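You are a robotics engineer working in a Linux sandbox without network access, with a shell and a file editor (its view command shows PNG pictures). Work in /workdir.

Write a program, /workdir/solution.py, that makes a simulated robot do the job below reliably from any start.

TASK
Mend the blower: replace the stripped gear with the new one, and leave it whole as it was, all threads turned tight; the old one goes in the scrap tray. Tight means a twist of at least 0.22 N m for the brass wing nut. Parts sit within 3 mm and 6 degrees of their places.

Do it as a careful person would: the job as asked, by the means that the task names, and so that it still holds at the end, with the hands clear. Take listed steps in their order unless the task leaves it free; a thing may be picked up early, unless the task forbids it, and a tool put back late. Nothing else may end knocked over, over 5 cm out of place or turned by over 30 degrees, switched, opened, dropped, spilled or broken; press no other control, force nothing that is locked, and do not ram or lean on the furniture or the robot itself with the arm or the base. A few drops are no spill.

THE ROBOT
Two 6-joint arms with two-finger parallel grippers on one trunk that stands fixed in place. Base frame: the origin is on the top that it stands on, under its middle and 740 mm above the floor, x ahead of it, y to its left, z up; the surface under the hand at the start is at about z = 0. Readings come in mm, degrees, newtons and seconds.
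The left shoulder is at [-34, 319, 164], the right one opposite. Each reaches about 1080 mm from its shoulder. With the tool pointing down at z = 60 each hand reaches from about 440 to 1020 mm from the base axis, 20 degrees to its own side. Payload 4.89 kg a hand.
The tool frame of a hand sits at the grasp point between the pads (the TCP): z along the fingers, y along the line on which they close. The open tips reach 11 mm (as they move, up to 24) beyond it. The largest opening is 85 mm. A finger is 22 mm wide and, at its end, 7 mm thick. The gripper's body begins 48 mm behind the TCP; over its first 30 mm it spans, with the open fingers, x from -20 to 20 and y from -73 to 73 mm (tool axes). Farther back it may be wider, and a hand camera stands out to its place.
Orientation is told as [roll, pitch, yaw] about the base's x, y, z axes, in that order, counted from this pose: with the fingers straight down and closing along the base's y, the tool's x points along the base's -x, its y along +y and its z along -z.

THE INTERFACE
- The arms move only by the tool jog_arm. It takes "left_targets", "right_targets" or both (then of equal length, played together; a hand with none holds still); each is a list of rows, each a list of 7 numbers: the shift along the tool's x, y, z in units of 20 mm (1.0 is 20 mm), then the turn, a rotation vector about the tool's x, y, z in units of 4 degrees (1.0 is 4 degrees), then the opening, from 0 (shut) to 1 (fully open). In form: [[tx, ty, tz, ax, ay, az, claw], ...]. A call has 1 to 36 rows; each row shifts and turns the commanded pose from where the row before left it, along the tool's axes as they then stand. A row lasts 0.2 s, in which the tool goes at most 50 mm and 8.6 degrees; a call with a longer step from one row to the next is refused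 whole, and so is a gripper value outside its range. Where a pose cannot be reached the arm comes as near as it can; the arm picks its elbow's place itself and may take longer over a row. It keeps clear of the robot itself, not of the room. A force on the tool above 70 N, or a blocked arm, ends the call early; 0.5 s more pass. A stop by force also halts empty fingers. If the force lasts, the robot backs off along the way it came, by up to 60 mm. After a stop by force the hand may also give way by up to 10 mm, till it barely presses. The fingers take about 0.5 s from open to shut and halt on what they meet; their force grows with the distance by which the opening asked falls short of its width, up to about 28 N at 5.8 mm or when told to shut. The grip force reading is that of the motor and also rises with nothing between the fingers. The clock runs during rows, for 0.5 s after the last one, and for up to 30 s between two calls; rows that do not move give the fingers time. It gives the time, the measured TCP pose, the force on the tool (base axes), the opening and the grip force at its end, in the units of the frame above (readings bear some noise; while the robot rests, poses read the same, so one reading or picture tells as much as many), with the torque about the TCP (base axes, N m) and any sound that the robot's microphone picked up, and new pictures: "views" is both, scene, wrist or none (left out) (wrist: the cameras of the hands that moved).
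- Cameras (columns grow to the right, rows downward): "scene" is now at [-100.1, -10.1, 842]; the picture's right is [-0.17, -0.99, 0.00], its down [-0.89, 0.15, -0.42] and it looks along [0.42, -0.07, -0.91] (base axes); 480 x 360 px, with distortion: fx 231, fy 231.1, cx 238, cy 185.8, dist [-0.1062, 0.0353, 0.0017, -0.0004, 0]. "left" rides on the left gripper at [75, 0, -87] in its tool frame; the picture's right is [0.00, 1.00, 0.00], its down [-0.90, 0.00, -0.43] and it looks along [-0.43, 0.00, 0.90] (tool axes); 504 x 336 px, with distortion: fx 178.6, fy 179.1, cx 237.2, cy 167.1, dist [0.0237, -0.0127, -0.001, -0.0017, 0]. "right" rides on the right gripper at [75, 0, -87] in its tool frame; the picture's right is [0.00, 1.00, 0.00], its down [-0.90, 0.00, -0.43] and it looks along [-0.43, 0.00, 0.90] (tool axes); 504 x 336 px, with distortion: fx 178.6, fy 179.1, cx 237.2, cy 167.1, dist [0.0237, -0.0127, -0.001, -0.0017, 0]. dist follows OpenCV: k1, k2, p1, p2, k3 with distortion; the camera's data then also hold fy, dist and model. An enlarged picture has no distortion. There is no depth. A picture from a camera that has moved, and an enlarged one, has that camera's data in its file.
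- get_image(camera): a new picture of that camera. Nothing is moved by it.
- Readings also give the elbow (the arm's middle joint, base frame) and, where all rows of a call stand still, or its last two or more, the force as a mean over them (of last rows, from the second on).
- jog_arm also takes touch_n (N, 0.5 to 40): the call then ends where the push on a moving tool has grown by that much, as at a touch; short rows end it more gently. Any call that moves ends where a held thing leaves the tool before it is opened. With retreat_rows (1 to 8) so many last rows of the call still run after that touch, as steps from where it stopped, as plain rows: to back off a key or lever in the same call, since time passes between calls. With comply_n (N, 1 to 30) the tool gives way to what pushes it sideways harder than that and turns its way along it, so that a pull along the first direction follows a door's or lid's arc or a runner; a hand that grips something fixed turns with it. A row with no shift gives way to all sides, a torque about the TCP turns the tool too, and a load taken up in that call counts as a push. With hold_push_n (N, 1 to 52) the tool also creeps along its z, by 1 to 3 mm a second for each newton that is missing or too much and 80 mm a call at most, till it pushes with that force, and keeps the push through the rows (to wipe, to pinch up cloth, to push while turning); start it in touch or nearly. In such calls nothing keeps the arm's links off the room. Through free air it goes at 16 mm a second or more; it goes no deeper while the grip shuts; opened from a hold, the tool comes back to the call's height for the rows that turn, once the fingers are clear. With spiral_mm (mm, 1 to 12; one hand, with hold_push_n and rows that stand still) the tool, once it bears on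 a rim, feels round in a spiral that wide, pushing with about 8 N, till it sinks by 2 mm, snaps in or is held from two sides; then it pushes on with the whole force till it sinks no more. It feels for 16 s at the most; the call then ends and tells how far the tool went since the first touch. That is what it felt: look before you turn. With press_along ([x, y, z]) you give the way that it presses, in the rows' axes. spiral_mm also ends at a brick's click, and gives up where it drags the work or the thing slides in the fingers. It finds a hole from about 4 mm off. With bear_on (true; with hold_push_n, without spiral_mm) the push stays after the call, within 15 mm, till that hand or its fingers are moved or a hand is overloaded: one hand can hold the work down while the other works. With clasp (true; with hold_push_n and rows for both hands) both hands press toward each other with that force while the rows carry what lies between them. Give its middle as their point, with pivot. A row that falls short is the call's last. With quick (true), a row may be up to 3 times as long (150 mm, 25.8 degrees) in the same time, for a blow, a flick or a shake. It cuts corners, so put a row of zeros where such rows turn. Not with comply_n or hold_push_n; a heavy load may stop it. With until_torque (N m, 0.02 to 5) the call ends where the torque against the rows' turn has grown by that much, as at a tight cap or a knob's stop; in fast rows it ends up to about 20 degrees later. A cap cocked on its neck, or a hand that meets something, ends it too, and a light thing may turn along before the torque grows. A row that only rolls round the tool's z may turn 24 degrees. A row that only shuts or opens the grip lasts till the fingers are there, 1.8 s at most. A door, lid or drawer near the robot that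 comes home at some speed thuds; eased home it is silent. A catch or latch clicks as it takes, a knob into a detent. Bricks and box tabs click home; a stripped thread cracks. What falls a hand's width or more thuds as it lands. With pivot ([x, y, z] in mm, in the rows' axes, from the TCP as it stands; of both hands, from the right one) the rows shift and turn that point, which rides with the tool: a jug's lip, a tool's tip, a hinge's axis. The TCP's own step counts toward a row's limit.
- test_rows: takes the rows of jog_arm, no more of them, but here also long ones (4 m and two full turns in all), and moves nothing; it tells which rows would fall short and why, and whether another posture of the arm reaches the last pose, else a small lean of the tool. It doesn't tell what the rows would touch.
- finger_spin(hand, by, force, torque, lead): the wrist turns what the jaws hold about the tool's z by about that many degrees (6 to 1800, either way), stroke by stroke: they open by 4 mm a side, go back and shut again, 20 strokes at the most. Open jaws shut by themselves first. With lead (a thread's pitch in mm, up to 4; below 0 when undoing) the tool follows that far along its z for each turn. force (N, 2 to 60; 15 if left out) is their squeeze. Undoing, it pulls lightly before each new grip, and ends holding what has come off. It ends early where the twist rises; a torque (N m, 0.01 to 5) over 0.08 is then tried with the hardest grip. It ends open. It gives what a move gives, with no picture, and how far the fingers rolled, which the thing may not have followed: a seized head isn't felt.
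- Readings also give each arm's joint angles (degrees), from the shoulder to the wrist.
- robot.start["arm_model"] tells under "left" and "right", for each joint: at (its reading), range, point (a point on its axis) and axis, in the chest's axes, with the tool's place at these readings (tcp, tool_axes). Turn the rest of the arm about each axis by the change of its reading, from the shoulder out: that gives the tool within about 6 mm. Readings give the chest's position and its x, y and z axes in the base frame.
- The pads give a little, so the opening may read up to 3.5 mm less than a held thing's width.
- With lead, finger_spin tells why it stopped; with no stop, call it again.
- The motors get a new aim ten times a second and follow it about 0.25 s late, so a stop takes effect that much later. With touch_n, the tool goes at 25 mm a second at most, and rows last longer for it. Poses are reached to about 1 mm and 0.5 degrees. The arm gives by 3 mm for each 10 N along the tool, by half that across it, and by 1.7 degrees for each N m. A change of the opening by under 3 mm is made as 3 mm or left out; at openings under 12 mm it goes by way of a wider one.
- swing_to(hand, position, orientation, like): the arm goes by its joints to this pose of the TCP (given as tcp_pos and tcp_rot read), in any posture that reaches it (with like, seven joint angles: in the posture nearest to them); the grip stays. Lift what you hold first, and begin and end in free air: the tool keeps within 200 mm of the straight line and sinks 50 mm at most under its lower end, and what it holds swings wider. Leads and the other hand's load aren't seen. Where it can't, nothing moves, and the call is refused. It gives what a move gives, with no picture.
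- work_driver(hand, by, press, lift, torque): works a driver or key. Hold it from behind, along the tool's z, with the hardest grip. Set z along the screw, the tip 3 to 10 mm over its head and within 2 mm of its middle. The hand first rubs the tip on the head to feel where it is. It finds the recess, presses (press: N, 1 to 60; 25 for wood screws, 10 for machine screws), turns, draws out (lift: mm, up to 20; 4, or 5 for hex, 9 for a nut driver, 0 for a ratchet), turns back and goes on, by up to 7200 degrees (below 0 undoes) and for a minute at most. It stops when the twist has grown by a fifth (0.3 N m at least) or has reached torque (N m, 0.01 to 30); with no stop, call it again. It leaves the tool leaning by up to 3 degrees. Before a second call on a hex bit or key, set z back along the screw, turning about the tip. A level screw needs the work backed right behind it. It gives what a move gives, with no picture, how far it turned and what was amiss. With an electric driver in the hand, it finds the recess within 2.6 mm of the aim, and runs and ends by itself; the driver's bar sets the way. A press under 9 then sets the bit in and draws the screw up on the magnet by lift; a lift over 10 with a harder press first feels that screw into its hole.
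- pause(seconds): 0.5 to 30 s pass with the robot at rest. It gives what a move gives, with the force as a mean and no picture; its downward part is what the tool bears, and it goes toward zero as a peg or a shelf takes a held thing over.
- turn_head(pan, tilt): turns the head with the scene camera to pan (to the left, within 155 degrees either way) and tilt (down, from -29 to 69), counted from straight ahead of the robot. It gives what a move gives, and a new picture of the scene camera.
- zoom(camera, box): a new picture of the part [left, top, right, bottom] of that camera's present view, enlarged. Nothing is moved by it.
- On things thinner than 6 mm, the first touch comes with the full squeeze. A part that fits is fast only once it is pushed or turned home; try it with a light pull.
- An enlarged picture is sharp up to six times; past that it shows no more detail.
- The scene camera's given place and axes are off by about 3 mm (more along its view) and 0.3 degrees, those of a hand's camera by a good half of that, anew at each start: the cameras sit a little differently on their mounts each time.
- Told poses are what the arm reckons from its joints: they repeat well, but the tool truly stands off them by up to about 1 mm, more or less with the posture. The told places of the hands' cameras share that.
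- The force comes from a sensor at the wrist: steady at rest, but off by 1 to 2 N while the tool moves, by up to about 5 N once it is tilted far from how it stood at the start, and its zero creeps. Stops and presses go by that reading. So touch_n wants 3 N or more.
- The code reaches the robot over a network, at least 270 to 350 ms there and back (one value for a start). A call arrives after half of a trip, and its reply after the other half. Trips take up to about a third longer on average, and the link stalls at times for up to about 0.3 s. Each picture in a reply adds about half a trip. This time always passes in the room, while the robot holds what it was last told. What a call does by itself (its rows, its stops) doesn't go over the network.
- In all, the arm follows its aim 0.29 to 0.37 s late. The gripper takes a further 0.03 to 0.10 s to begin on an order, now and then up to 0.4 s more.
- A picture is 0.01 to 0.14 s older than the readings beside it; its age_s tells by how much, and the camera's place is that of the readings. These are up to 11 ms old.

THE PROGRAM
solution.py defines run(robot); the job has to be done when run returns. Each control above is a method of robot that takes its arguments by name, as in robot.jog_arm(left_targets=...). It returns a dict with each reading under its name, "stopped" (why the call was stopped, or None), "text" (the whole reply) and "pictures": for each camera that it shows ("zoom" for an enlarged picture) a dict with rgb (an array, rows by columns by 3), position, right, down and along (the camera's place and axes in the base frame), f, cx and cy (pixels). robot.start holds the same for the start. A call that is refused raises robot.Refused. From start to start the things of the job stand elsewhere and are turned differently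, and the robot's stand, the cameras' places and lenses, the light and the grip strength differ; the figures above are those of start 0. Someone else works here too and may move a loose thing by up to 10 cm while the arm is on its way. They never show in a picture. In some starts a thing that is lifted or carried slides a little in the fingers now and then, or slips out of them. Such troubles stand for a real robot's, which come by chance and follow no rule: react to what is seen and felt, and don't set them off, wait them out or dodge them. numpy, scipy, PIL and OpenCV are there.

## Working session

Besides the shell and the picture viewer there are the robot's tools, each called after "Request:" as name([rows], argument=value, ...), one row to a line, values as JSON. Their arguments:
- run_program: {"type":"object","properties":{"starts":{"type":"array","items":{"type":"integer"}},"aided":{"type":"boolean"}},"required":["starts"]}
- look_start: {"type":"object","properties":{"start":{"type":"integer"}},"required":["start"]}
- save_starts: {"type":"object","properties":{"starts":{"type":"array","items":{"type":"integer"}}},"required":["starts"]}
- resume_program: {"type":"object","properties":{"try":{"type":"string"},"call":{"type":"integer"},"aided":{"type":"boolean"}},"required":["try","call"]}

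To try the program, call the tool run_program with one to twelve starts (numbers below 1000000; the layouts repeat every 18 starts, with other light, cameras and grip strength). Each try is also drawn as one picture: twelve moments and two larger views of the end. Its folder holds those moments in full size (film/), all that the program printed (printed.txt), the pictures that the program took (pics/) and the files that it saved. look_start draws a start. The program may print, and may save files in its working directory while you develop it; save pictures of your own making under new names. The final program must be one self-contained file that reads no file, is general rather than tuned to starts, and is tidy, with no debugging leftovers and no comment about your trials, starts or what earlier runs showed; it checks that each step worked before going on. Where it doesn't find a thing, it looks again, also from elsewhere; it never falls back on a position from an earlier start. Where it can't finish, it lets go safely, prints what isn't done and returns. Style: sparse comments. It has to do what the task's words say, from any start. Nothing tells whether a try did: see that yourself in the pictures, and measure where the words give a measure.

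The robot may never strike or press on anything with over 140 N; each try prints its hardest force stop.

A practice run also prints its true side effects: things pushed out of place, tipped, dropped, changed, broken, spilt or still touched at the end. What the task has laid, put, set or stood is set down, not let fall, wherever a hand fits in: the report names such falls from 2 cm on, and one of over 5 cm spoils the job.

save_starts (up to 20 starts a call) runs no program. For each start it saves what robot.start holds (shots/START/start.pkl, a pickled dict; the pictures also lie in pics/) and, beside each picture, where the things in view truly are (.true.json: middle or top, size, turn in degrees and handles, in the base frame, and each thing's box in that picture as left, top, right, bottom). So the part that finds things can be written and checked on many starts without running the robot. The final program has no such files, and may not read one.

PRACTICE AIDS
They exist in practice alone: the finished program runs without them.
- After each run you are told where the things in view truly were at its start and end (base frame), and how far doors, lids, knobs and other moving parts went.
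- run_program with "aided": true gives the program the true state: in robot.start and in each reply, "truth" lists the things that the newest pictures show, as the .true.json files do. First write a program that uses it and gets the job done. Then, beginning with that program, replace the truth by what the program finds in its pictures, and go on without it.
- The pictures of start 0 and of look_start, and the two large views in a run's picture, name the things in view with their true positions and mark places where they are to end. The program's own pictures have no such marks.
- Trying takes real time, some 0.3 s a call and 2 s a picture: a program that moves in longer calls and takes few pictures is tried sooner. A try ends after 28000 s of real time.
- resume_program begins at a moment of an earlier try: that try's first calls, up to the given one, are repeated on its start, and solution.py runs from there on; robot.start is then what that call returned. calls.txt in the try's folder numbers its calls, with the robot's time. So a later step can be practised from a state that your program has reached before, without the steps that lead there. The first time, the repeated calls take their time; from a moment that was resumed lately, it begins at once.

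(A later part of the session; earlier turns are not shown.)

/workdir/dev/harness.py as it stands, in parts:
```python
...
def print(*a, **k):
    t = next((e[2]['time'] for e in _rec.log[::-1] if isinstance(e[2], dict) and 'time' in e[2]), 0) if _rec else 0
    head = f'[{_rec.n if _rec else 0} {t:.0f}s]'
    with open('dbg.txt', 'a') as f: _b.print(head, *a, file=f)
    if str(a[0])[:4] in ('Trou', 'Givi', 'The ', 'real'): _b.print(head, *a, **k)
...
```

View /tmp/m.png

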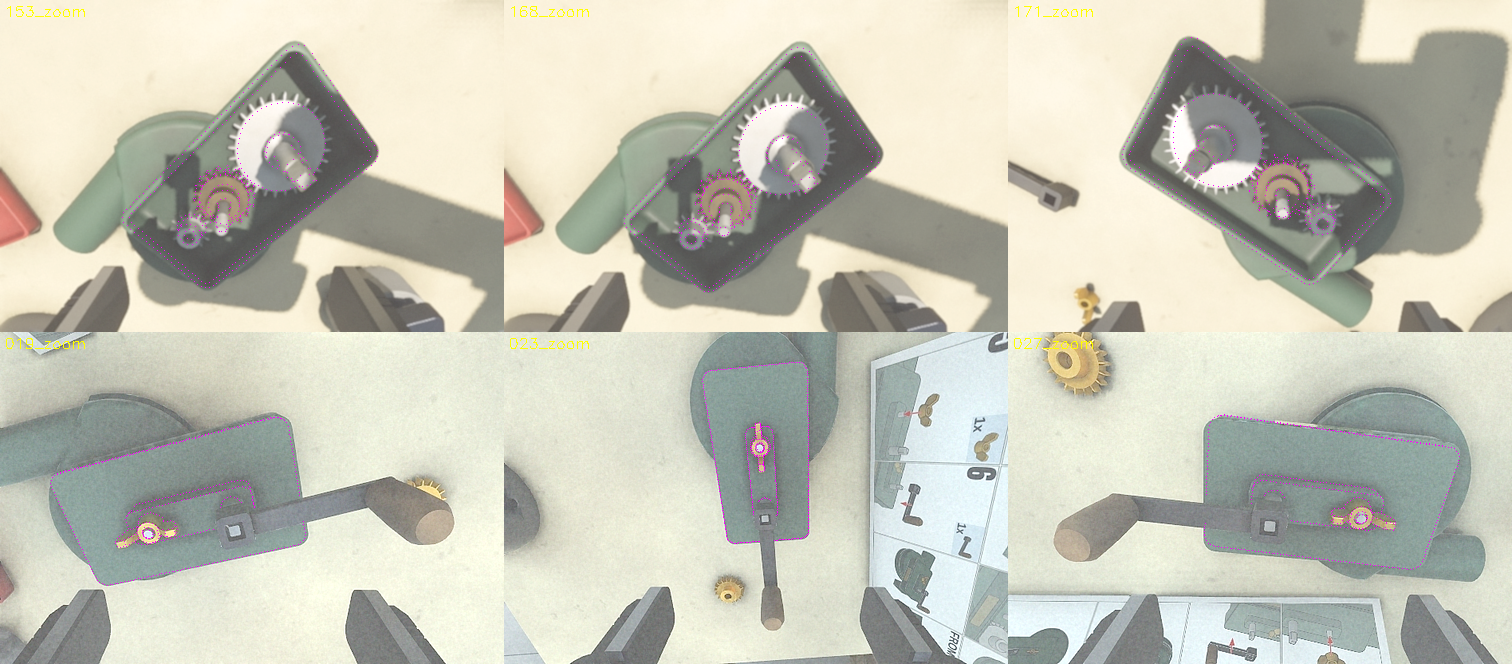

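```bash
cd /workdir; python - <<'E'
def show(s,a,b):
    L=[l.split() for l in open(f'runs/042_start{s}/calls.txt')]
    print(s,' '.join(f"{L[k][0]}{L[k][3][0]}:{float(L[k][1])-float(L[k-1][1]):.1f}" for k in range(a,min(b,len(L)))))
show(361,270,338)
show(359,208,270)
show(367,55,200)
E
grep -v "^[0-9]* [0-9.]* s [a-z_]*$" runs/042_start367/calls.txt | head; ls runs/042_start367/film; cat runs/042_start367/printed.txt
```

```text
361 271j:1.4 272j:4.3 273j:2.1 274j:1.4 275j:2.5 276z:0.3 277z:1.1 278t:0.6 279j:5.9 280z:0.3 281z:1.1 282j:9.7 283j:3.6 284j:2.7 285j:1.4 286j:1.2 287j:1.6 288j:4.7 289j:3.7 290j:5.2 291j:3.3 292j:5.1 293j:3.0 294j:5.2 295j:3.2 296j:5.1 297j:3.1 298j:5.1 299j:4.1 300j:5.1 301j:3.0 302j:5.2 303j:3.4 304j:5.3 305j:4.0 306j:5.1 307j:3.3 308j:5.2 309j:3.2 310j:5.2 311j:6.2 312j:5.2 313j:2.7 314j:3.6 315j:2.0 316j:1.8 317j:1.9 318j:1.8 319j:1.8 320j:1.9 321j:1.8 322j:1.9 323j:1.8 324j:1.8 325j:1.8 326j:1.9 327j:1.8 328j:1.9 329j:1.9 330j:1.7 331j:1.9 332j:1.8 333j:1.8 334j:2.5 335z:0.4 336z:1.1 337t:2.6 338j:7.7
359 209z:0.3 210z:1.2 211t:0.5 212j:5.8 213z:0.4 214z:1.1 215j:9.5 216j:1.4 217j:3.7 218j:2.6 219j:2.1 220j:1.2 221j:1.6 222j:4.5 223j:3.2 224j:5.1 225j:3.9 226j:5.1 227j:3.4 228j:5.1 229j:3.6 230j:5.2 231j:4.0 232j:5.1 233j:4.0 234j:5.3 235j:3.1 236j:5.1 237j:4.2 238j:5.1 239j:3.6 240j:5.3 241j:3.1 242j:5.1 243j:6.8 244j:5.1 245j:6.3 246j:3.3 247j:1.8 248j:1.8 249j:1.8 250j:1.8 251j:1.9 252j:1.8 253j:1.8 254j:1.8 255j:1.8 256j:1.8 257j:1.9 258j:1.8 259j:1.8 260j:1.8 261j:1.8 262j:1.8 263j:1.9 264j:1.8 265j:1.4 266j:2.5 267z:0.3 268z:1.1 269t:2.5 270j:3.1
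367 56j:5.1 57j:3.0 58j:5.1 59j:3.3 60j:5.0 61j:3.0 62j:5.2 63j:2.9 64j:5.2 65j:3.3 66j:5.0 67j:3.3 68j:5.1 69j:3.2 70j:4.7 71j:3.0 72j:1.4 73j:2.1 74j:1.3 75j:5.3 76j:3.2 77j:1.4 78j:2.0 79j:1.4 80j:5.2 81j:3.0 82j:1.4 83j:2.0 84j:1.4 85j:1.6 86j:2.3 87z:0.4 88t:0.7 89j:3.9 90z:0.4 91j:1.7 92j:1.4 93j:5.5 94j:1.4 95j:2.4 96z:0.5 97t:1.2 98j:4.0 99z:0.4 100j:4.3 101j:1.4 102j:1.4 103j:2.6 104j:1.5 105j:2.0 106j:3.9 107j:1.7 108z:0.3 109t:0.8 110j:7.3 111z:0.5 112j:1.6 113j:5.6 114j:1.4 115j:2.5 116z:0.4 117t:2.1 118j:4.9 119t:0.5 120j:4.8 121z:0.4 122t:1.2 123j:3.8 124z:0.4 125t:1.3 126j:3.8 127z:0.4 128t:1.8 129j:6.8 130z:0.4 131j:4.6 132j:1.4 133j:2.6 134j:2.1 135j:4.1 136j:1.6 137z:0.3 138t:2.9 139j:6.1 140z:0.4 141z:0.7 142j:2.2 143j:5.5 144j:1.4 145j:2.4 146z:0.4 147t:1.9 148j:5.1 149t:0.4 150j:8.3 151z:0.4 152j:2.3 153j:1.4 154j:3.6 155z:0.5 156j:2.9 157j:1.4 158j:2.5 159z:0.4 160t:2.7 161j:7.9 162z:0.4 163j:2.6 164j:5.8 165j:1.4 166j:2.4 167z:0.4 168t:1.9 169j:1.8 170z:0.4 171j:4.6 172z:0.4 173j:2.9 174j:1.5 175j:1.4 176j:1.4 177j:2.4 178z:0.4 179t:0.8 180j:4.4 181z:0.4 182z:0.6 183j:2.2 184j:2.1 185j:8.2 186j:1.4 187j:2.5 188z:0.3 189z:1.3 190t:0.9 191j:5.6 192z:0.5 193j:2.3 194j:4.7 195z:0.4 196j:1.7 197j:1.6 198j:1.7 199j:2.4 200z:0.4
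00_0s.png
01_33s.png
02_69s.png
03_94s.png
04_140s.png
05_204s.png
06_292s.png
07_414s.png
08_589s.png
09_692s.png
10_812s.png
11_936s.png
Trouble: the wing nut has slipped out.
Trouble: the wing nut has slipped out.
The blower is mended.
```

View /workdir/runs/042_start367/film.png

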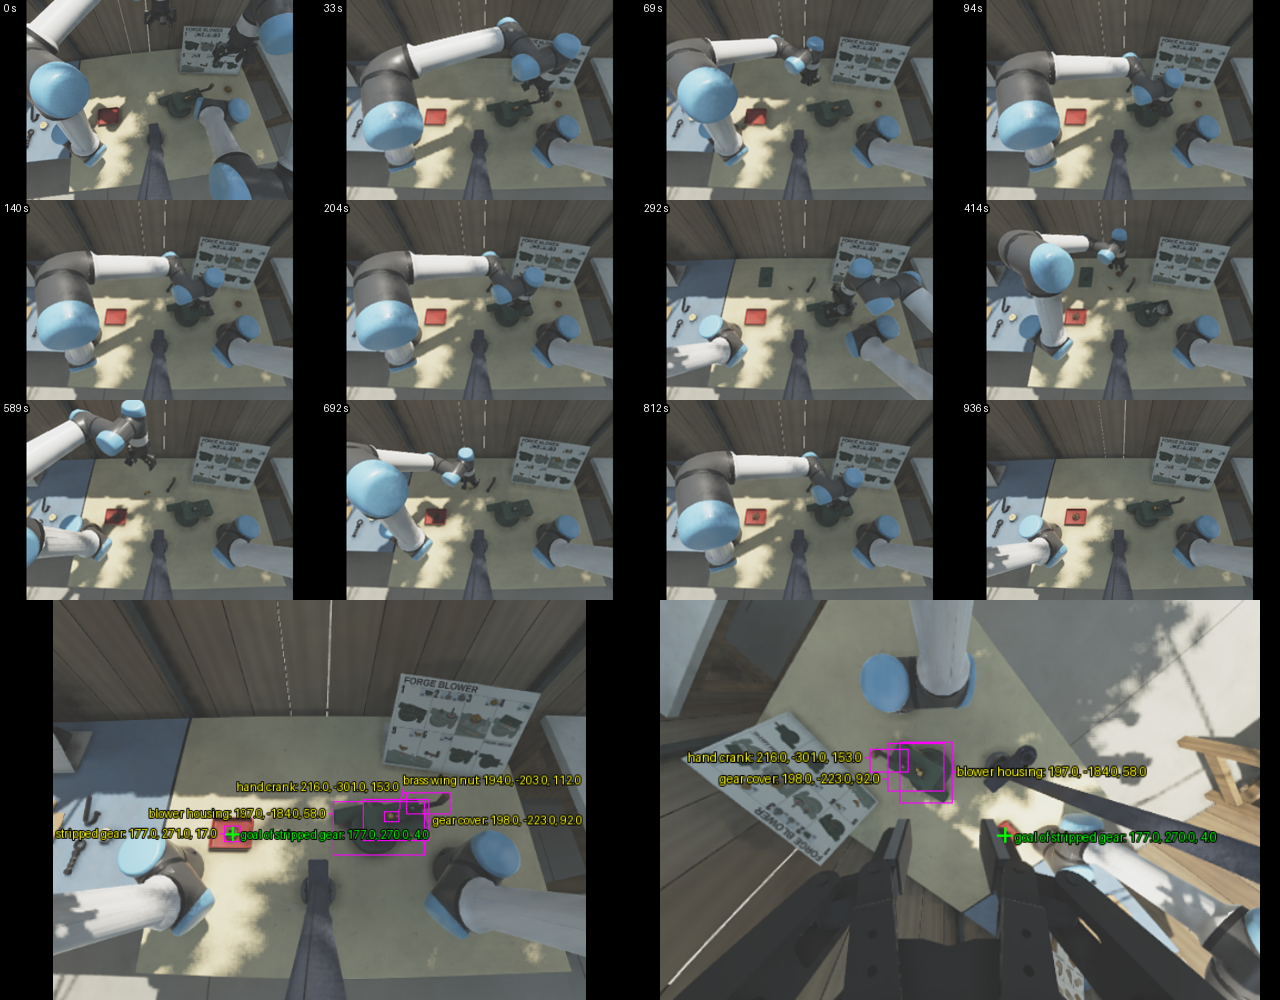

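```bash
cd /workdir; ls; ls src dev; wc -l src/*; cat src/h_bench.py
```

```text
dev
pics
runs
shots
solution.py
src
start0
dev:
base.py
build.py
chk_survey.py
drops.py
ed.py
f.sh
fallen_crank.pkl
fallen_gear.pkl
fallen_nut.pkl
fit_gear.py
fit_open.py
fit_top.py
fuzz.py
fuzz_drop.py
h
harness.py
harvest.py
lay.pkl
lib.py
lint.py
maps.py
mk_over.py
mk_tables.py
mont.py
over.pkl
shapefit.py
state.py
t_307.py
t_365.py
t_busy.py
t_col.py
t_col2.py
t_end.py
t_find.py
t_fing.py
t_free.py
t_gold.py
t_held.py
t_held2.py
t_judge.py
t_kin.py
t_leaf.py
t_leaf2.py
t_leaf3.py
t_leaf4.py
t_open.py
t_open2.py
t_pinch.py
t_plan.py
t_red.py
t_survey.py
t_tab.py
t_tab2.py
t_tab3.py
t_tab4.py
t_tab5.py
t_w.py
t_why.py
tables.pkl
tables_old.pkl
teeth.py
tools.py
v.py
x_drop.py
x_slip.py
x_survey.py
x_survey2.py
x_survey3.py
x_tight.py
xopen.pkl
xtop.pkl

src:
a_geometry.py
b_shapes.py
c_parts.py
d_kinematics.py
e_vision.py
e_wtable.py
f_arm.py
g_space.py
h_bench.py
i_job.py
    78 src/a_geometry.py
   133 src/b_shapes.py
   203 src/c_parts.py
    85 src/d_kinematics.py
   211 src/e_vision.py
    85 src/e_wtable.py
   154 src/f_arm.py
   157 src/g_space.py
   395 src/h_bench.py
   599 src/i_job.py
  2100 total


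# ---------------------------------------------------------------- knowing where things are

LIKELY, SURE = 0.19, 0.32


class Gone(Stuck):
    """A thing isn't where it was last seen."""

    def __init__(self, thing):
        super().__init__(f'the {thing.name} is not where it was')
        self.thing = thing


class Missing(Stuck):
    """A thing was looked for everywhere in vain."""


class Bench:
    """The robot at its table, and what it has seen there."""

    def __init__(self, robot):
        self.link = Link(robot)
        self.arms = [Arm(name, self.link) for name in ('left', 'right')]
        self.arm, self.missed = None, []
        self.old, self.new = make_gear('stripped gear', 'brown', 0.35), make_gear('new gear', 'gold', 0.5)
        self.cover, self.nut, self.crank = make_cover(), make_nut(), make_crank()
        self.tray, self.leaflet = make_tray(), make_leaflet()
        self.blower = Blower({self.old: self.old.seat, self.cover: self.cover.seat, self.nut: frame(z=NUT_DOWN),
                              self.crank: self.crank.seat @ frame(pitch=3)})
        self.parts = [self.new, self.old, self.cover, self.nut, self.crank]
        self.things = [self.blower, self.tray, self.leaflet, *self.parts]
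        self.space = Space(self.arms, self.things)

    @property
    def held(self):
        return self.arm and self.arm.held

    def place(self, thing, pose):
        thing.pose = pose
        self.blower.update()

    def use(self, arm):
        """Only one arm works at a time; the other is parked."""
        if self.arm and self.arm is not arm:
            self.space.park(self.arm)
        self.arm = arm

    def standing(self, but):
        """The things that stand by themselves."""
        return [thing for thing in self.things
                if thing.pose is not None and thing not in (but, self.held) and thing not in self.blower.parts]

    def screen(self, thing):
        """What may hide the thing."""
        shape = Shape()
        if self.held is not thing and thing not in self.blower.parts:
            shape = self.surroundings(thing)
            if self.held:
                shape.add(self.held.shape, self.arm.at @ self.arm.hold, drawn=False)
        return shape

    def look(self, thing, pose, margin):
        return self.arm.look(apply(pose, thing.shape.corners), margin, self.screen(thing))

    def overview(self, pan=0):
        self.use(None)
        return Picture(self.link('turn_head', pan=pan, tilt=66)['pictures']['scene'], np.zeros(6))

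    def survey(self):
        for arm in self.arms:
            arm.fold()
            self.space.note_parked(arm)
        self.seek(self.blower)
        for arm in self.arms:
            self.space.park(arm)
        whole = self.overview()
        self.space.table = Table(whole, np.vstack([*self.space.parked.values(), MAST]))
        self.find_leaflet(whole)
        for thing in (self.tray, self.new):
            self.seek(thing)

    def leaflets(self, view):
        """Poses at which the leaflet may stand, each with the evidence of its outline and of the print within."""
        spots = CELLS[::3, ::3][self.space.table.within[::3, ::3] > 130]
        face = np.array([[z / 2, y, z] for z in np.linspace(25, 240, 6) for y in np.linspace(-185, 185, 9)])
        busy = cv2.blur(np.float32(cv2.cornerMinEigenVal(view.layers[..., 0], 5, 3) > 0.018 ** 2), (9, 9))

        def printed(faces):
            """The share of each face that the picture shows busy with print, and the face's size there."""
            pixels = np.float32(view.pixels(faces))
            size = np.sqrt(np.abs(np.linalg.det(pixels[:, [0, 8]] - pixels[:, [-1, -9]])))
            return cv2.remap(busy, pixels, None, cv2.INTER_LINEAR).mean(1), size

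        shifts = np.c_[spots, np.zeros(len(spots))][:, None]
        seen = (printed(apply(frame(yaw=yaw), face) + shifts) for yaw in range(-90, 91, 10))
        hopes = np.max([(share - 0.3) * size for share, size in seen], 0)
        for _ in range(5):
            away = np.linalg.norm(spots - spots[hopes.argmax()], axis=1)
            hopes[away < 110] = -np.inf
            pose, score = search([view], self.leaflet.shape, spots[away < 75], 12, range(-90, 91, 5), tries=5)
            yield pose, score * printed(apply(pose, face)[None])[0][0]

    def find_leaflet(self, whole):
        """The leaflet, if there is one, is in the arms' way."""
        best = 0.13
        for pan in (0, -25, 25):
            for pose, score in self.leaflets(self.overview(pan) if pan else whole):
                print('leaflet', np.round(pose[:2, 3]), round(yaw_of(pose)), round(score, 2))  #dbg
                if score > best:
                    best, self.leaflet.pose = score, pose
            if best > 0.24:
                return

    def tiles(self):
        """Places that cover the table between them."""
        on = self.space.table.within > -20 if self.space.table else MIDDLE
        return sorted(CELLS[::45, ::45][on[::45, ::45]], key=lambda cell: norm(cell - [300, 0]))

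    def hover(self, centre, height, roll=0.0, exact=False):
        """Bring a hand's camera over the place, calibrated if exact; tells whether that could be done."""
        arms = sorted(self.arms, key=lambda arm: (not arm.calibrated, arm is not self.arm))
        for arm in [self.arm] if self.held else arms:
            arm.opening = 0 if arm.held else 85
            pose = self.space.vantage(arm, centre, height, roll)
            if pose is not None:
                self.use(arm)
                if exact and not arm.calibrated and not self.held:
                    self.calibrate(self.blower)
                if self.space.go(arm, pose):
                    return True
        return False

    def from_above(self, centre):
        """A hand camera's whole view from over the place, or None."""
        if not self.hover(centre, 290):
            return None
        return Picture(self.link('get_image', camera=self.arm.name)['pictures'][self.arm.name], self.arm.camera.mount)

    def lookouts(self, thing):
        """Whole views in which to look for the thing, each with places to comb."""
        if thing.pose is not None:
            last = apply(thing.pose, thing.middle)[:2]
            yield self.from_above(last), [last]
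        if not self.held:
            whole = self.overview()
            yield whole, []
            if self.space.table and thing is not self.blower:
                behind = self.blower.pose[:2, 3] + 110 * unit(self.blower.pose[:2, 3] - whole.eye[:2, 3])
                yield self.from_above(behind), [behind]
            yield self.overview(), self.tiles()
            for pan in (30, -30):
                yield self.overview(pan), []
        for tile in self.tiles() if self.space.table else ():
            yield self.from_above(tile), [tile]

    def find(self, thing):
        """Look for the thing standing on the table, from one place after another; tells whether it was found."""
        shape = self.blower.rough if thing is self.blower else thing.shape
        step = 8 if thing is self.blower else 4 if thing.radius > 50 else 3
        yaws = np.arange(0, thing.period, 5 if thing.period < 90 else 8)
        for view, places in self.lookouts(thing):
            if view is None:
                continue
            # Shadows can make up an outline as plain as the tray's.
            leads = [(place, 128, SURE) for place in places if thing is not self.tray]
            if thing.colour:
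                mask = tints(view, thing.middle[2])[thing.colour] & self.vacant(thing, CELLS)
                leads[:0] = [(CELLS[patch].mean(0), 15 + 0.6 * thing.radius, LIKELY)
                             for patch in patches(mask, thing.radius ** 2 / 6)[:3]]
            for centre, reach, enough in leads:
                spots = grid(centre, reach + norm(thing.middle[:2]), step)
                spots = spots[self.vacant(thing, spots)]
                if not len(spots):
                    continue
                area = np.vstack([ring(reach + thing.radius, z, *centre, n=8) for z in (0, thing.middle[2])])
                if self.arm:
                    picture = self.arm.look(area, 0, self.screen(thing))
                else:
                    picture = self.link.zoom('scene', view, area, 0, self.screen(thing))
                pose, score = search([picture], shape, spots, step, yaws, thing.rest)
                print('find', thing.name, self.arm and self.arm.name, np.round(centre), round(reach), '->', np.round(pose[:2, 3]), round(yaw_of(pose)), round(score, 2))  #dbg
                if score > enough:
                    thing.astray = False
                    self.place(thing, pose)
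                    return True
        return False

    def vacant(self, thing, spots):
        """Which of the spots are on the table and not taken by something else."""
        flat = spots.reshape(-1, 2)
        free = np.ones(len(flat), bool)
        if self.space.table:
            free &= self.space.table.within[cell_of(flat)] > 0
        for other in self.standing(thing):
            if (thing, other) != (self.tray, self.old):
                free &= other.distances(np.c_[flat, np.full(len(flat), 10.0), np.zeros(len(flat))]) > 3
        return free.reshape(spots.shape[:-1])

    def surroundings(self, part, but=()):
        shape = Shape()
        for thing in self.standing(part):
            if thing not in but:
                shape.add(self.blower.rough if thing is self.blower else thing.shape, thing.pose, drawn=False)
        return shape

    def sight_lines(self, view, part):
        """Lines (a point on the table and the camera's place) along which the view shows the part's colour."""
        known = self.surroundings(part, but=[self.tray] if part is self.cover else [self.tray, self.blower])
        for other in self.blower.parts if part is not self.cover else ():
            if other.colour != 'green':
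                known.add(other.shape, other.pose, drawn=False)
        eye = view.eye[:3, 3]
        mask = tints(view, 0)[part.colour] & (self.space.table.within > 0)
        mask[mask] = ~known.hides(np.c_[CELLS[mask], np.zeros(mask.sum())], eye, grown=6)
        return [(np.r_[CELLS[patch].mean(0), 0], eye) for patch in patches(mask, part.spread ** 2 / 2.5)[:5]]

    @staticmethod
    def lying(part, pictures, line, reach):
        """The best pose near the line, with its evidence, for each way in which the part can lie on the table."""
        step = max(3, part.spread / 7)
        for lie in part.lies:
            site = apply(lie, part.sites[0])
            spots = grid(line[np.abs(line[:, 2] - site[2]).argmin()], reach, step)
            yaws = np.arange(0, part.period if abs(lie[2, 2]) > 0.9 else 360, 5)
            yield search(pictures, part.shape, spots, step, yaws, frame(*-site[:2]) @ lie)

    def outline_near(self, part, spot):
        """Upright lines through the places round the spot where the hand's camera shows the part's outline."""
        picture = self.arm.look(ring(100 + part.radius, 0, *spot[:2]), 0, self.screen(part))
        found = [pose for pose, score in self.lying(part, [picture], spot[None], 100) if score > 0.3 * part.clarity]
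        return [(foot, foot + 1000 * UP) for foot in (apply(pose, part.sites[0]) * [1, 1, 0] for pose in found)]

    def judge(self, part, pictures, line):
        """The pose along the line that the pictures bear out best and that something supports, with its evidence."""
        step, found = max(3, part.spread / 7), list(self.lying(part, pictures, line, part.spread + 10))
        shifts = np.array([[*spot, point[2]] for point in line for spot in grid(point, part.spread, step)])
        turns = [T @ frame(*-part.sites[0]) for T in part.tumbles]
        found += [(pose, 0.85 * score) for pose, score in search_freely(pictures, part.shape, turns, shifts, step)]
        around, dots = self.surroundings(part), part.shape.dots(3)
        misfits = [max(0, abs(around.depth(apply(pose, dots))) - 2.5) / 4.5 for pose, _ in found]
        print('    ranks', ' '.join(f'{s:.2f}/{tilt_of(p):.0f}/{m:.1f}' for (p, s), m in zip(found[:12], misfits)))  #dbg
        found = [(pose, score * np.exp(-misfit ** 2)) for (pose, score), misfit in zip(found, misfits)]
        return max(found, key=lambda one: one[1])

    def inspect(self, part, foot, eye):
        """Look from two sides for the part, lying anyhow along that line. Gives its pose and the evidence."""
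        line = foot + np.outer(np.arange(5, 150, max(4.5, part.spread / 5)), (eye - foot) / eye[2])
        line = line[(line[:, 2] < 60) | (self.blower.distances(np.c_[line, np.zeros(len(line))]) < 60)]
        reach = part.spread + np.linalg.norm(part.shape.corners - part.sites[0], axis=1).max()
        area = np.vstack([ring(reach, z, x, y, n=8) for x, y, z in line[[0, -1]]])
        pictures = []
        for roll in (-80, 80):
            if self.hover(line.mean(0), line[-1, 2] + 50 + 0.6 * reach, roll, exact=True):
                pictures.append(self.arm.look(area, 0, self.screen(part)))
        if not pictures:
            return part.pose, 0.0
        pose, score = self.judge(part, pictures, line)
        return pose, score * (0.2 + 0.4 * len(pictures))

    def find_fallen(self, part):
        """Look for a part that may lie in any attitude, on the table or on other things; near where it fell first."""
        if part.fell is None:
            part.fell = apply(part.pose, part.sites[0]) * [1, 1, 0]
        fell, best, found, tried = part.fell, 0.0, None, []
        for count, (view, _) in enumerate(self.lookouts(part)):
            lines = [*(self.sight_lines(view, part) if view else ()), (fell, fell + 1000 * UP)]
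            if view and not count:
                lines += self.outline_near(part, fell)
            for foot, eye in sorted(lines, key=lambda line: norm(line[0] - fell) + 110 * (line[0] is fell)):
                away = norm(foot - fell)
                if away < 200 + 100 * count and all(norm(foot - other) > part.spread for other in tried):
                    tried.append(foot)
                    pose, score = self.inspect(part, foot, eye)
                    print('inspect', part.name, np.round(foot), round(away), '->', np.round(apply(pose, part.middle)), 'tilt', round(tilt_of(pose)), round(score, 2))  #dbg
                    best, found = max((best, found), (score / (1 + (away / 600) ** 2), pose), key=lambda one: one[0])
                    if best > 0.55 * part.clarity:
                        break
            if best > max(0.55 - 0.08 * count, 0.3) * part.clarity or len(tried) > 14:
                break
        if best > 0.3 * part.clarity:
            self.file(part, found)
            return True
        return False

    def seek(self, thing):
        thing.lost = True
        self.blower.parts.pop(thing, None)
        self.blower.update()
        searches = [self.find]
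        if thing in self.parts and thing.pose is not None:
            searches.insert(0 if thing.astray else 1, self.find_fallen)
        if not any(look_for(thing) for look_for in searches):
            raise Missing(f'the {thing.name} is nowhere to be seen')
        thing.lost = False

    def file(self, part, pose):
        """Note whether the part sits on the blower, stands free on the table or lies astray."""
        local, flat = inv(self.blower.pose) @ pose, pose @ inv(part.rest)
        off = step_between(part.seat, local)
        seated = (norm(off[:2]) < 2.5 and (-10 if part is self.nut else -3) < off[2] < 3 and tilt_of(local) < 6
                  and (part.period < 360 or abs(off[5]) < 10))
        free = min(other.distances(carried(pose, part.balls)).min() for other in self.standing(part)) > 0
        stands = free and abs(flat[2, 3]) < 4 and tilt_of(flat) < 7
        part.astray = not (seated or stands)
        print('file', part.name, 'seated', seated, 'stands', stands, 'free', free, np.round(off))  #dbg
        if seated:
            height = (local if part is self.nut else part.seat)[2, 3]
            self.blower.parts[part] = frame(*part.seat[:2, 3], height, yaw_of(local))
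        self.place(part, frame(*flat[:2, 3], 0, yaw_of(flat)) @ part.rest if stands else pose)

    def sight(self, thing, reach=0):
        """Measure the thing with the working hand's camera; it may be off by reach. Gives the picture."""
        picture = self.look(thing, thing.pose, reach + 8)
        pose = thing.pose
        if reach:
            step = 1.5 + thing.radius / 80
            yaws = yaw_of(pose) + np.array([0, -5, 5, -10, 10][:3 if thing.radius > 70 else 5])
            pose, _ = search([picture], thing.shape, grid(pose[:2, 3], reach, step), step, yaws, thing.rest)
        pose = fit([(picture, thing.shape)], pose, [3, 3, 0.3, 0.15, 0.15, 4], about=inv(thing.rest))
        score = evidence(picture, thing.shape, pose)
        print('  sight', thing.name, step_between(thing.pose, pose), round(score, 2))  #dbg
        if score < LIKELY:
            raise Gone(thing)
        self.place(thing, pose)
        return picture

    def calibrate(self, thing):
        """Find how the hand's camera sits on its mount, from views of the thing at several rolls."""
        arm, pictures, seen = self.arm, [], []
        top = max(thing.shape.corners[:, 2].max(), 60)
        arm.opening = 85
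        for roll, above in ((-100, 45), (0, 95), (100, 45)):
            pose = self.space.vantage(arm, apply(thing.pose, thing.shape.corners.mean(0)), top + above, roll)
            if pose is not None and self.space.go(arm, pose):
                pictures.append(self.sight(thing, 25))
                seen.append(thing.pose[:2, 3])
        if len(pictures) > 1:
            slopes = np.vstack([np.c_[np.eye(2), -picture.told[:2, :3]] for picture in pictures])
            prior = np.c_[np.zeros((3, 2)), 0.1 * np.eye(3)]
            found = np.linalg.lstsq(np.vstack([slopes, prior]), np.r_[np.ravel(seen), np.zeros(3)], rcond=None)[0]
            mount = arm.camera.mount
            mount[:3] += found[2:]
            pose = frame(*(found[:2] - seen[-1])) @ thing.pose
            for start in (3.0, 1.0):
                pose = fit([(picture, thing.shape) for picture in pictures], pose, [3, 3, 0.1, 0.1, 0.1, 3], start,
                           inv(thing.rest), mount_doubt=[3, 3, 3, 0.25, 0.25, 0.25])
            print('mount', arm.name, arm.camera.mount, [round(evidence(p, thing.shape, pose), 2) for p in pictures], pose[:3, 3], round(yaw_of(pose), 2), round(tilt_of(pose), 2))  #dbg
            if min(evidence(picture, thing.shape, pose) for picture in pictures) < LIKELY or norm(mount[:3]) > 10:
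                mount[:] = 0
                raise Gone(thing)
            self.place(thing, pose)
            arm.calibrated = True

    def sight_on_blower(self, part, turned=0):
        """Measure a part that sits on the blower and may be turned by that much. Gives its pose there."""
        pose = part.pose
        picture = self.look(part, pose, 12)
        if turned:
            yaws = yaw_of(pose) + np.arange(-turned, turned + 1, 120 / part.radius)
            rests = [inv(frame(*pose[:2, 3], 0, yaw_of(pose))) @ pose]
            if part is self.nut:
                rests = [frame(z=self.blower.pose[2, 3] + z) for z in np.linspace(NUT_DOWN, part.seat[2, 3], 5)]
            found = [search([picture], part.shape, grid(pose[:2, 3], 1, 1), 1.5, yaws, rest, tries=2) for rest in rests]
            pose = max(found, key=lambda one: one[1])[0]
        pose = fit([(picture, part.shape)], pose, [0.5, 0.5, 3, 1.5, 1.5, 4])
        score = evidence(picture, part.shape, pose)
        print('  on blower', part.name, step_between(self.blower.pose @ part.seat, pose), round(score, 2))  #dbg
        if score < LIKELY:
            raise Gone(part)
        self.blower.parts[part] = inv(self.blower.pose) @ pose
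        self.blower.update()
        return self.blower.parts[part]

    def sight_held(self):
        """Measure how the part sits in the fingers, where it may have slid along them, swung or turned."""
        arm, part = self.arm, self.held
        picture = self.look(part, arm.at @ arm.hold, 12)
        tool, pads = picture.told @ inv(arm.bracket), frame(z=fingertip(part.width) - 6)
        best, hold, grip = -1.0, arm.hold, inv(arm.hold) @ pads
        for swing, z, turn in itertools.product((0, -7, 7), (0, 5, -5), (0, -7, 7)):
            pose = nudged(tool @ pads, [0, 0, z, 0, swing, turn]) @ inv(grip)
            for start in (3.0, 1.5):
                pose = fit([(picture, part.shape)], pose, [0.3, 0.4, 2, 0.5, 3, 1.5], start, grip)
            slid = norm(step_between(tool @ pads, pose @ grip)[:3])
            score = evidence(picture, part.shape, pose) * (1 - slid / 30)
            if score > best:
                best, hold = score, inv(tool) @ pose
            if best > 0.85 * part.clarity:
                break
        print('  held', part.name, step_between(np.eye(4), hold @ inv(arm.hold)), round(best, 2), swing, z, turn, arm.gap)  #dbg
        if best < LIKELY or not part.fills(arm.gap):
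            raise Stuck(f'the {part.name} has slid in the fingers')
        arm.hold = hold
```

```bash
cd /workdir; cat dev/t_365.py; cat dev/lib.py; cat dev/build.py
```

```text
from lib import *
import os
def pic(d,n,mount):
    j=json.load(open(d+n+'.json')); j['rgb']=cv2.imread(d+n+'.png')[...,::-1]; return Picture(j,mount)
def blower(covered):
    old,cover,nut,crank=make_gear('stripped gear','brown',.35),make_cover(),make_nut(),make_crank()
    P={old:old.seat}
    if covered: P.update({cover:cover.seat,nut:frame(z=NUT_DOWN),crank:crank.seat@frame(pitch=3)})
    return Blower(P)
if __name__=='__main__':
  ims=[]
  d='/workdir/runs/042_start361/pics/'; F=sorted(f[:-4] for f in os.listdir(d) if f.endswith('png')); print(F[8:34])
  for d,names,B,T in (('/workdir/runs/042_start365/pics/',['153_zoom','168_zoom','171_zoom'],blower(0),frame(208,105,0,-67)),(d,F[10:13],blower(1),frame(315,-103,0,-46))):
    for n in names:
        p=pic(d,n,np.zeros(6)); step=1.5+B.radius/80
        a,s=search([p],B.shape,grid(T[:2,3],25,step),step,yaw_of(T)+np.array([0,-5,5]))
        b=fit([(p,B.shape)],a,[3,3,.3,.15,.15,4]); c=b
        for st in (3,1.5): c=fit([(p,B.shape)],c,[3,3,3,.3,.3,4],st)
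        print(n,'true',round(evidence(p,B.shape,T),2),'search',round(s,2),step_between(T,a),'fit',round(evidence(p,B.shape,b),2),'free',round(evidence(p,B.shape,c),2),step_between(T,c), 'scale',round(p.scale(apply(T,[20,0,80])),2))
        ims.append(label(overlay(p,[(B.shape,b)]),n))
  sheet(ims,3)
import glob, pickle, json, sys, time
for _f in sorted(glob.glob('/workdir/src/*.py')): exec(compile(open(_f).read(), _f, 'exec'))
def load(f): return pickle.load(open(f,'rb'))
def truths(i):
    T={}
    for f in glob.glob(f'/workdir/shots/{i}/pics/*.true.json'):
        for t in json.load(open(f))['things']: T[t['name']]=t
    return T
def sheet(ims,cols,out='/tmp/m.png'):
    ims=[i if i.ndim==3 else np.dstack([i]*3) for i in ims]
    h=max(i.shape[0] for i in ims); w=max(i.shape[1] for i in ims)
    W=np.zeros((h*((len(ims)+cols-1)//cols),w*cols,3),np.uint8)
    for k,i in enumerate(ims): W[h*(k//cols):h*(k//cols)+i.shape[0],w*(k%cols):w*(k%cols)+i.shape[1]]=i
    cv2.imwrite(out,W)
def overlay(p,items,up=1,gamma=0.65):
    im=cv2.resize((255*(p.rgb/max(np.percentile(p.rgb,99.5),1)).clip(0,1)**gamma).astype(np.uint8)[...,::-1],None,fx=up,fy=up,interpolation=cv2.INTER_CUBIC)
    for shape,T in items:
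        _,uv,_=p.trace(shape,T,700)
        for u,v in (uv+0.5)*up-0.5: cv2.circle(im,(int(round(u)),int(round(v))),1 if up>1 else 0,(255,0,255),-1)
    return im
def label(im,t):
    im=np.ascontiguousarray(im); cv2.putText(im,t,(4,16),0,0.5,(0,255,255),1); return im
def loadlog(d):
    log=load(d if d.endswith('.pkl') else f'/workdir/runs/{d}/log.pkl')
    for _,_,r in log:
        if isinstance(r,dict):
            for p in (r.get('pictures') or {}).values():
                if 'png' in p: p['rgb']=cv2.imdecode(np.frombuffer(p.pop('png'),np.uint8),1)
    return log
np.set_printoptions(precision=2, suppress=True, linewidth=200)
def sightings(pattern='*'):
    for f in sorted(glob.glob(f'/workdir/dev/h/{pattern}.pkl')):
        recs=load(f)
        for r in recs:
            r['run']=f.split('/')[-1][:-4]; sc=Shape(); sc.solids=r['solids']; r['pic']=Picture(r['data'],r['mount'],sc)
        yield from recs
def part_named(n): return {'cover':make_cover,'wing nut':make_nut,'crank':make_crank}.get(n,lambda:make_gear(n,'gold' if 'new' in n else 'brown',.5 if 'new' in n else .35))()
def blower_of(r): return Blower({part_named(n):l for n,l in r['parts'].items()})
"""build.py [final | dev] [extra.py] [log.pkl N]"""
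import glob, sys, re
a=sys.argv[1:]
src=''.join(open(f).read() for f in sorted(glob.glob('/workdir/src/*.py')))
if a[0]=='final':
    src=''.join(l for l in src.splitlines(True) if not l.rstrip().endswith('#dbg'))
else:
    rest=a[1:]
    if rest and rest[0].endswith('.py'): src+='\n\n'+open(rest.pop(0)).read()
    src+='\nREPLAY = %r\n'%((rest[0],int(rest[1])) if rest else None,)+open('/workdir/dev/harness.py').read()
open('/workdir/solution.py','w').write(src)
compile(src,'solution.py','exec'); print(len(src.splitlines()),'lines')
```

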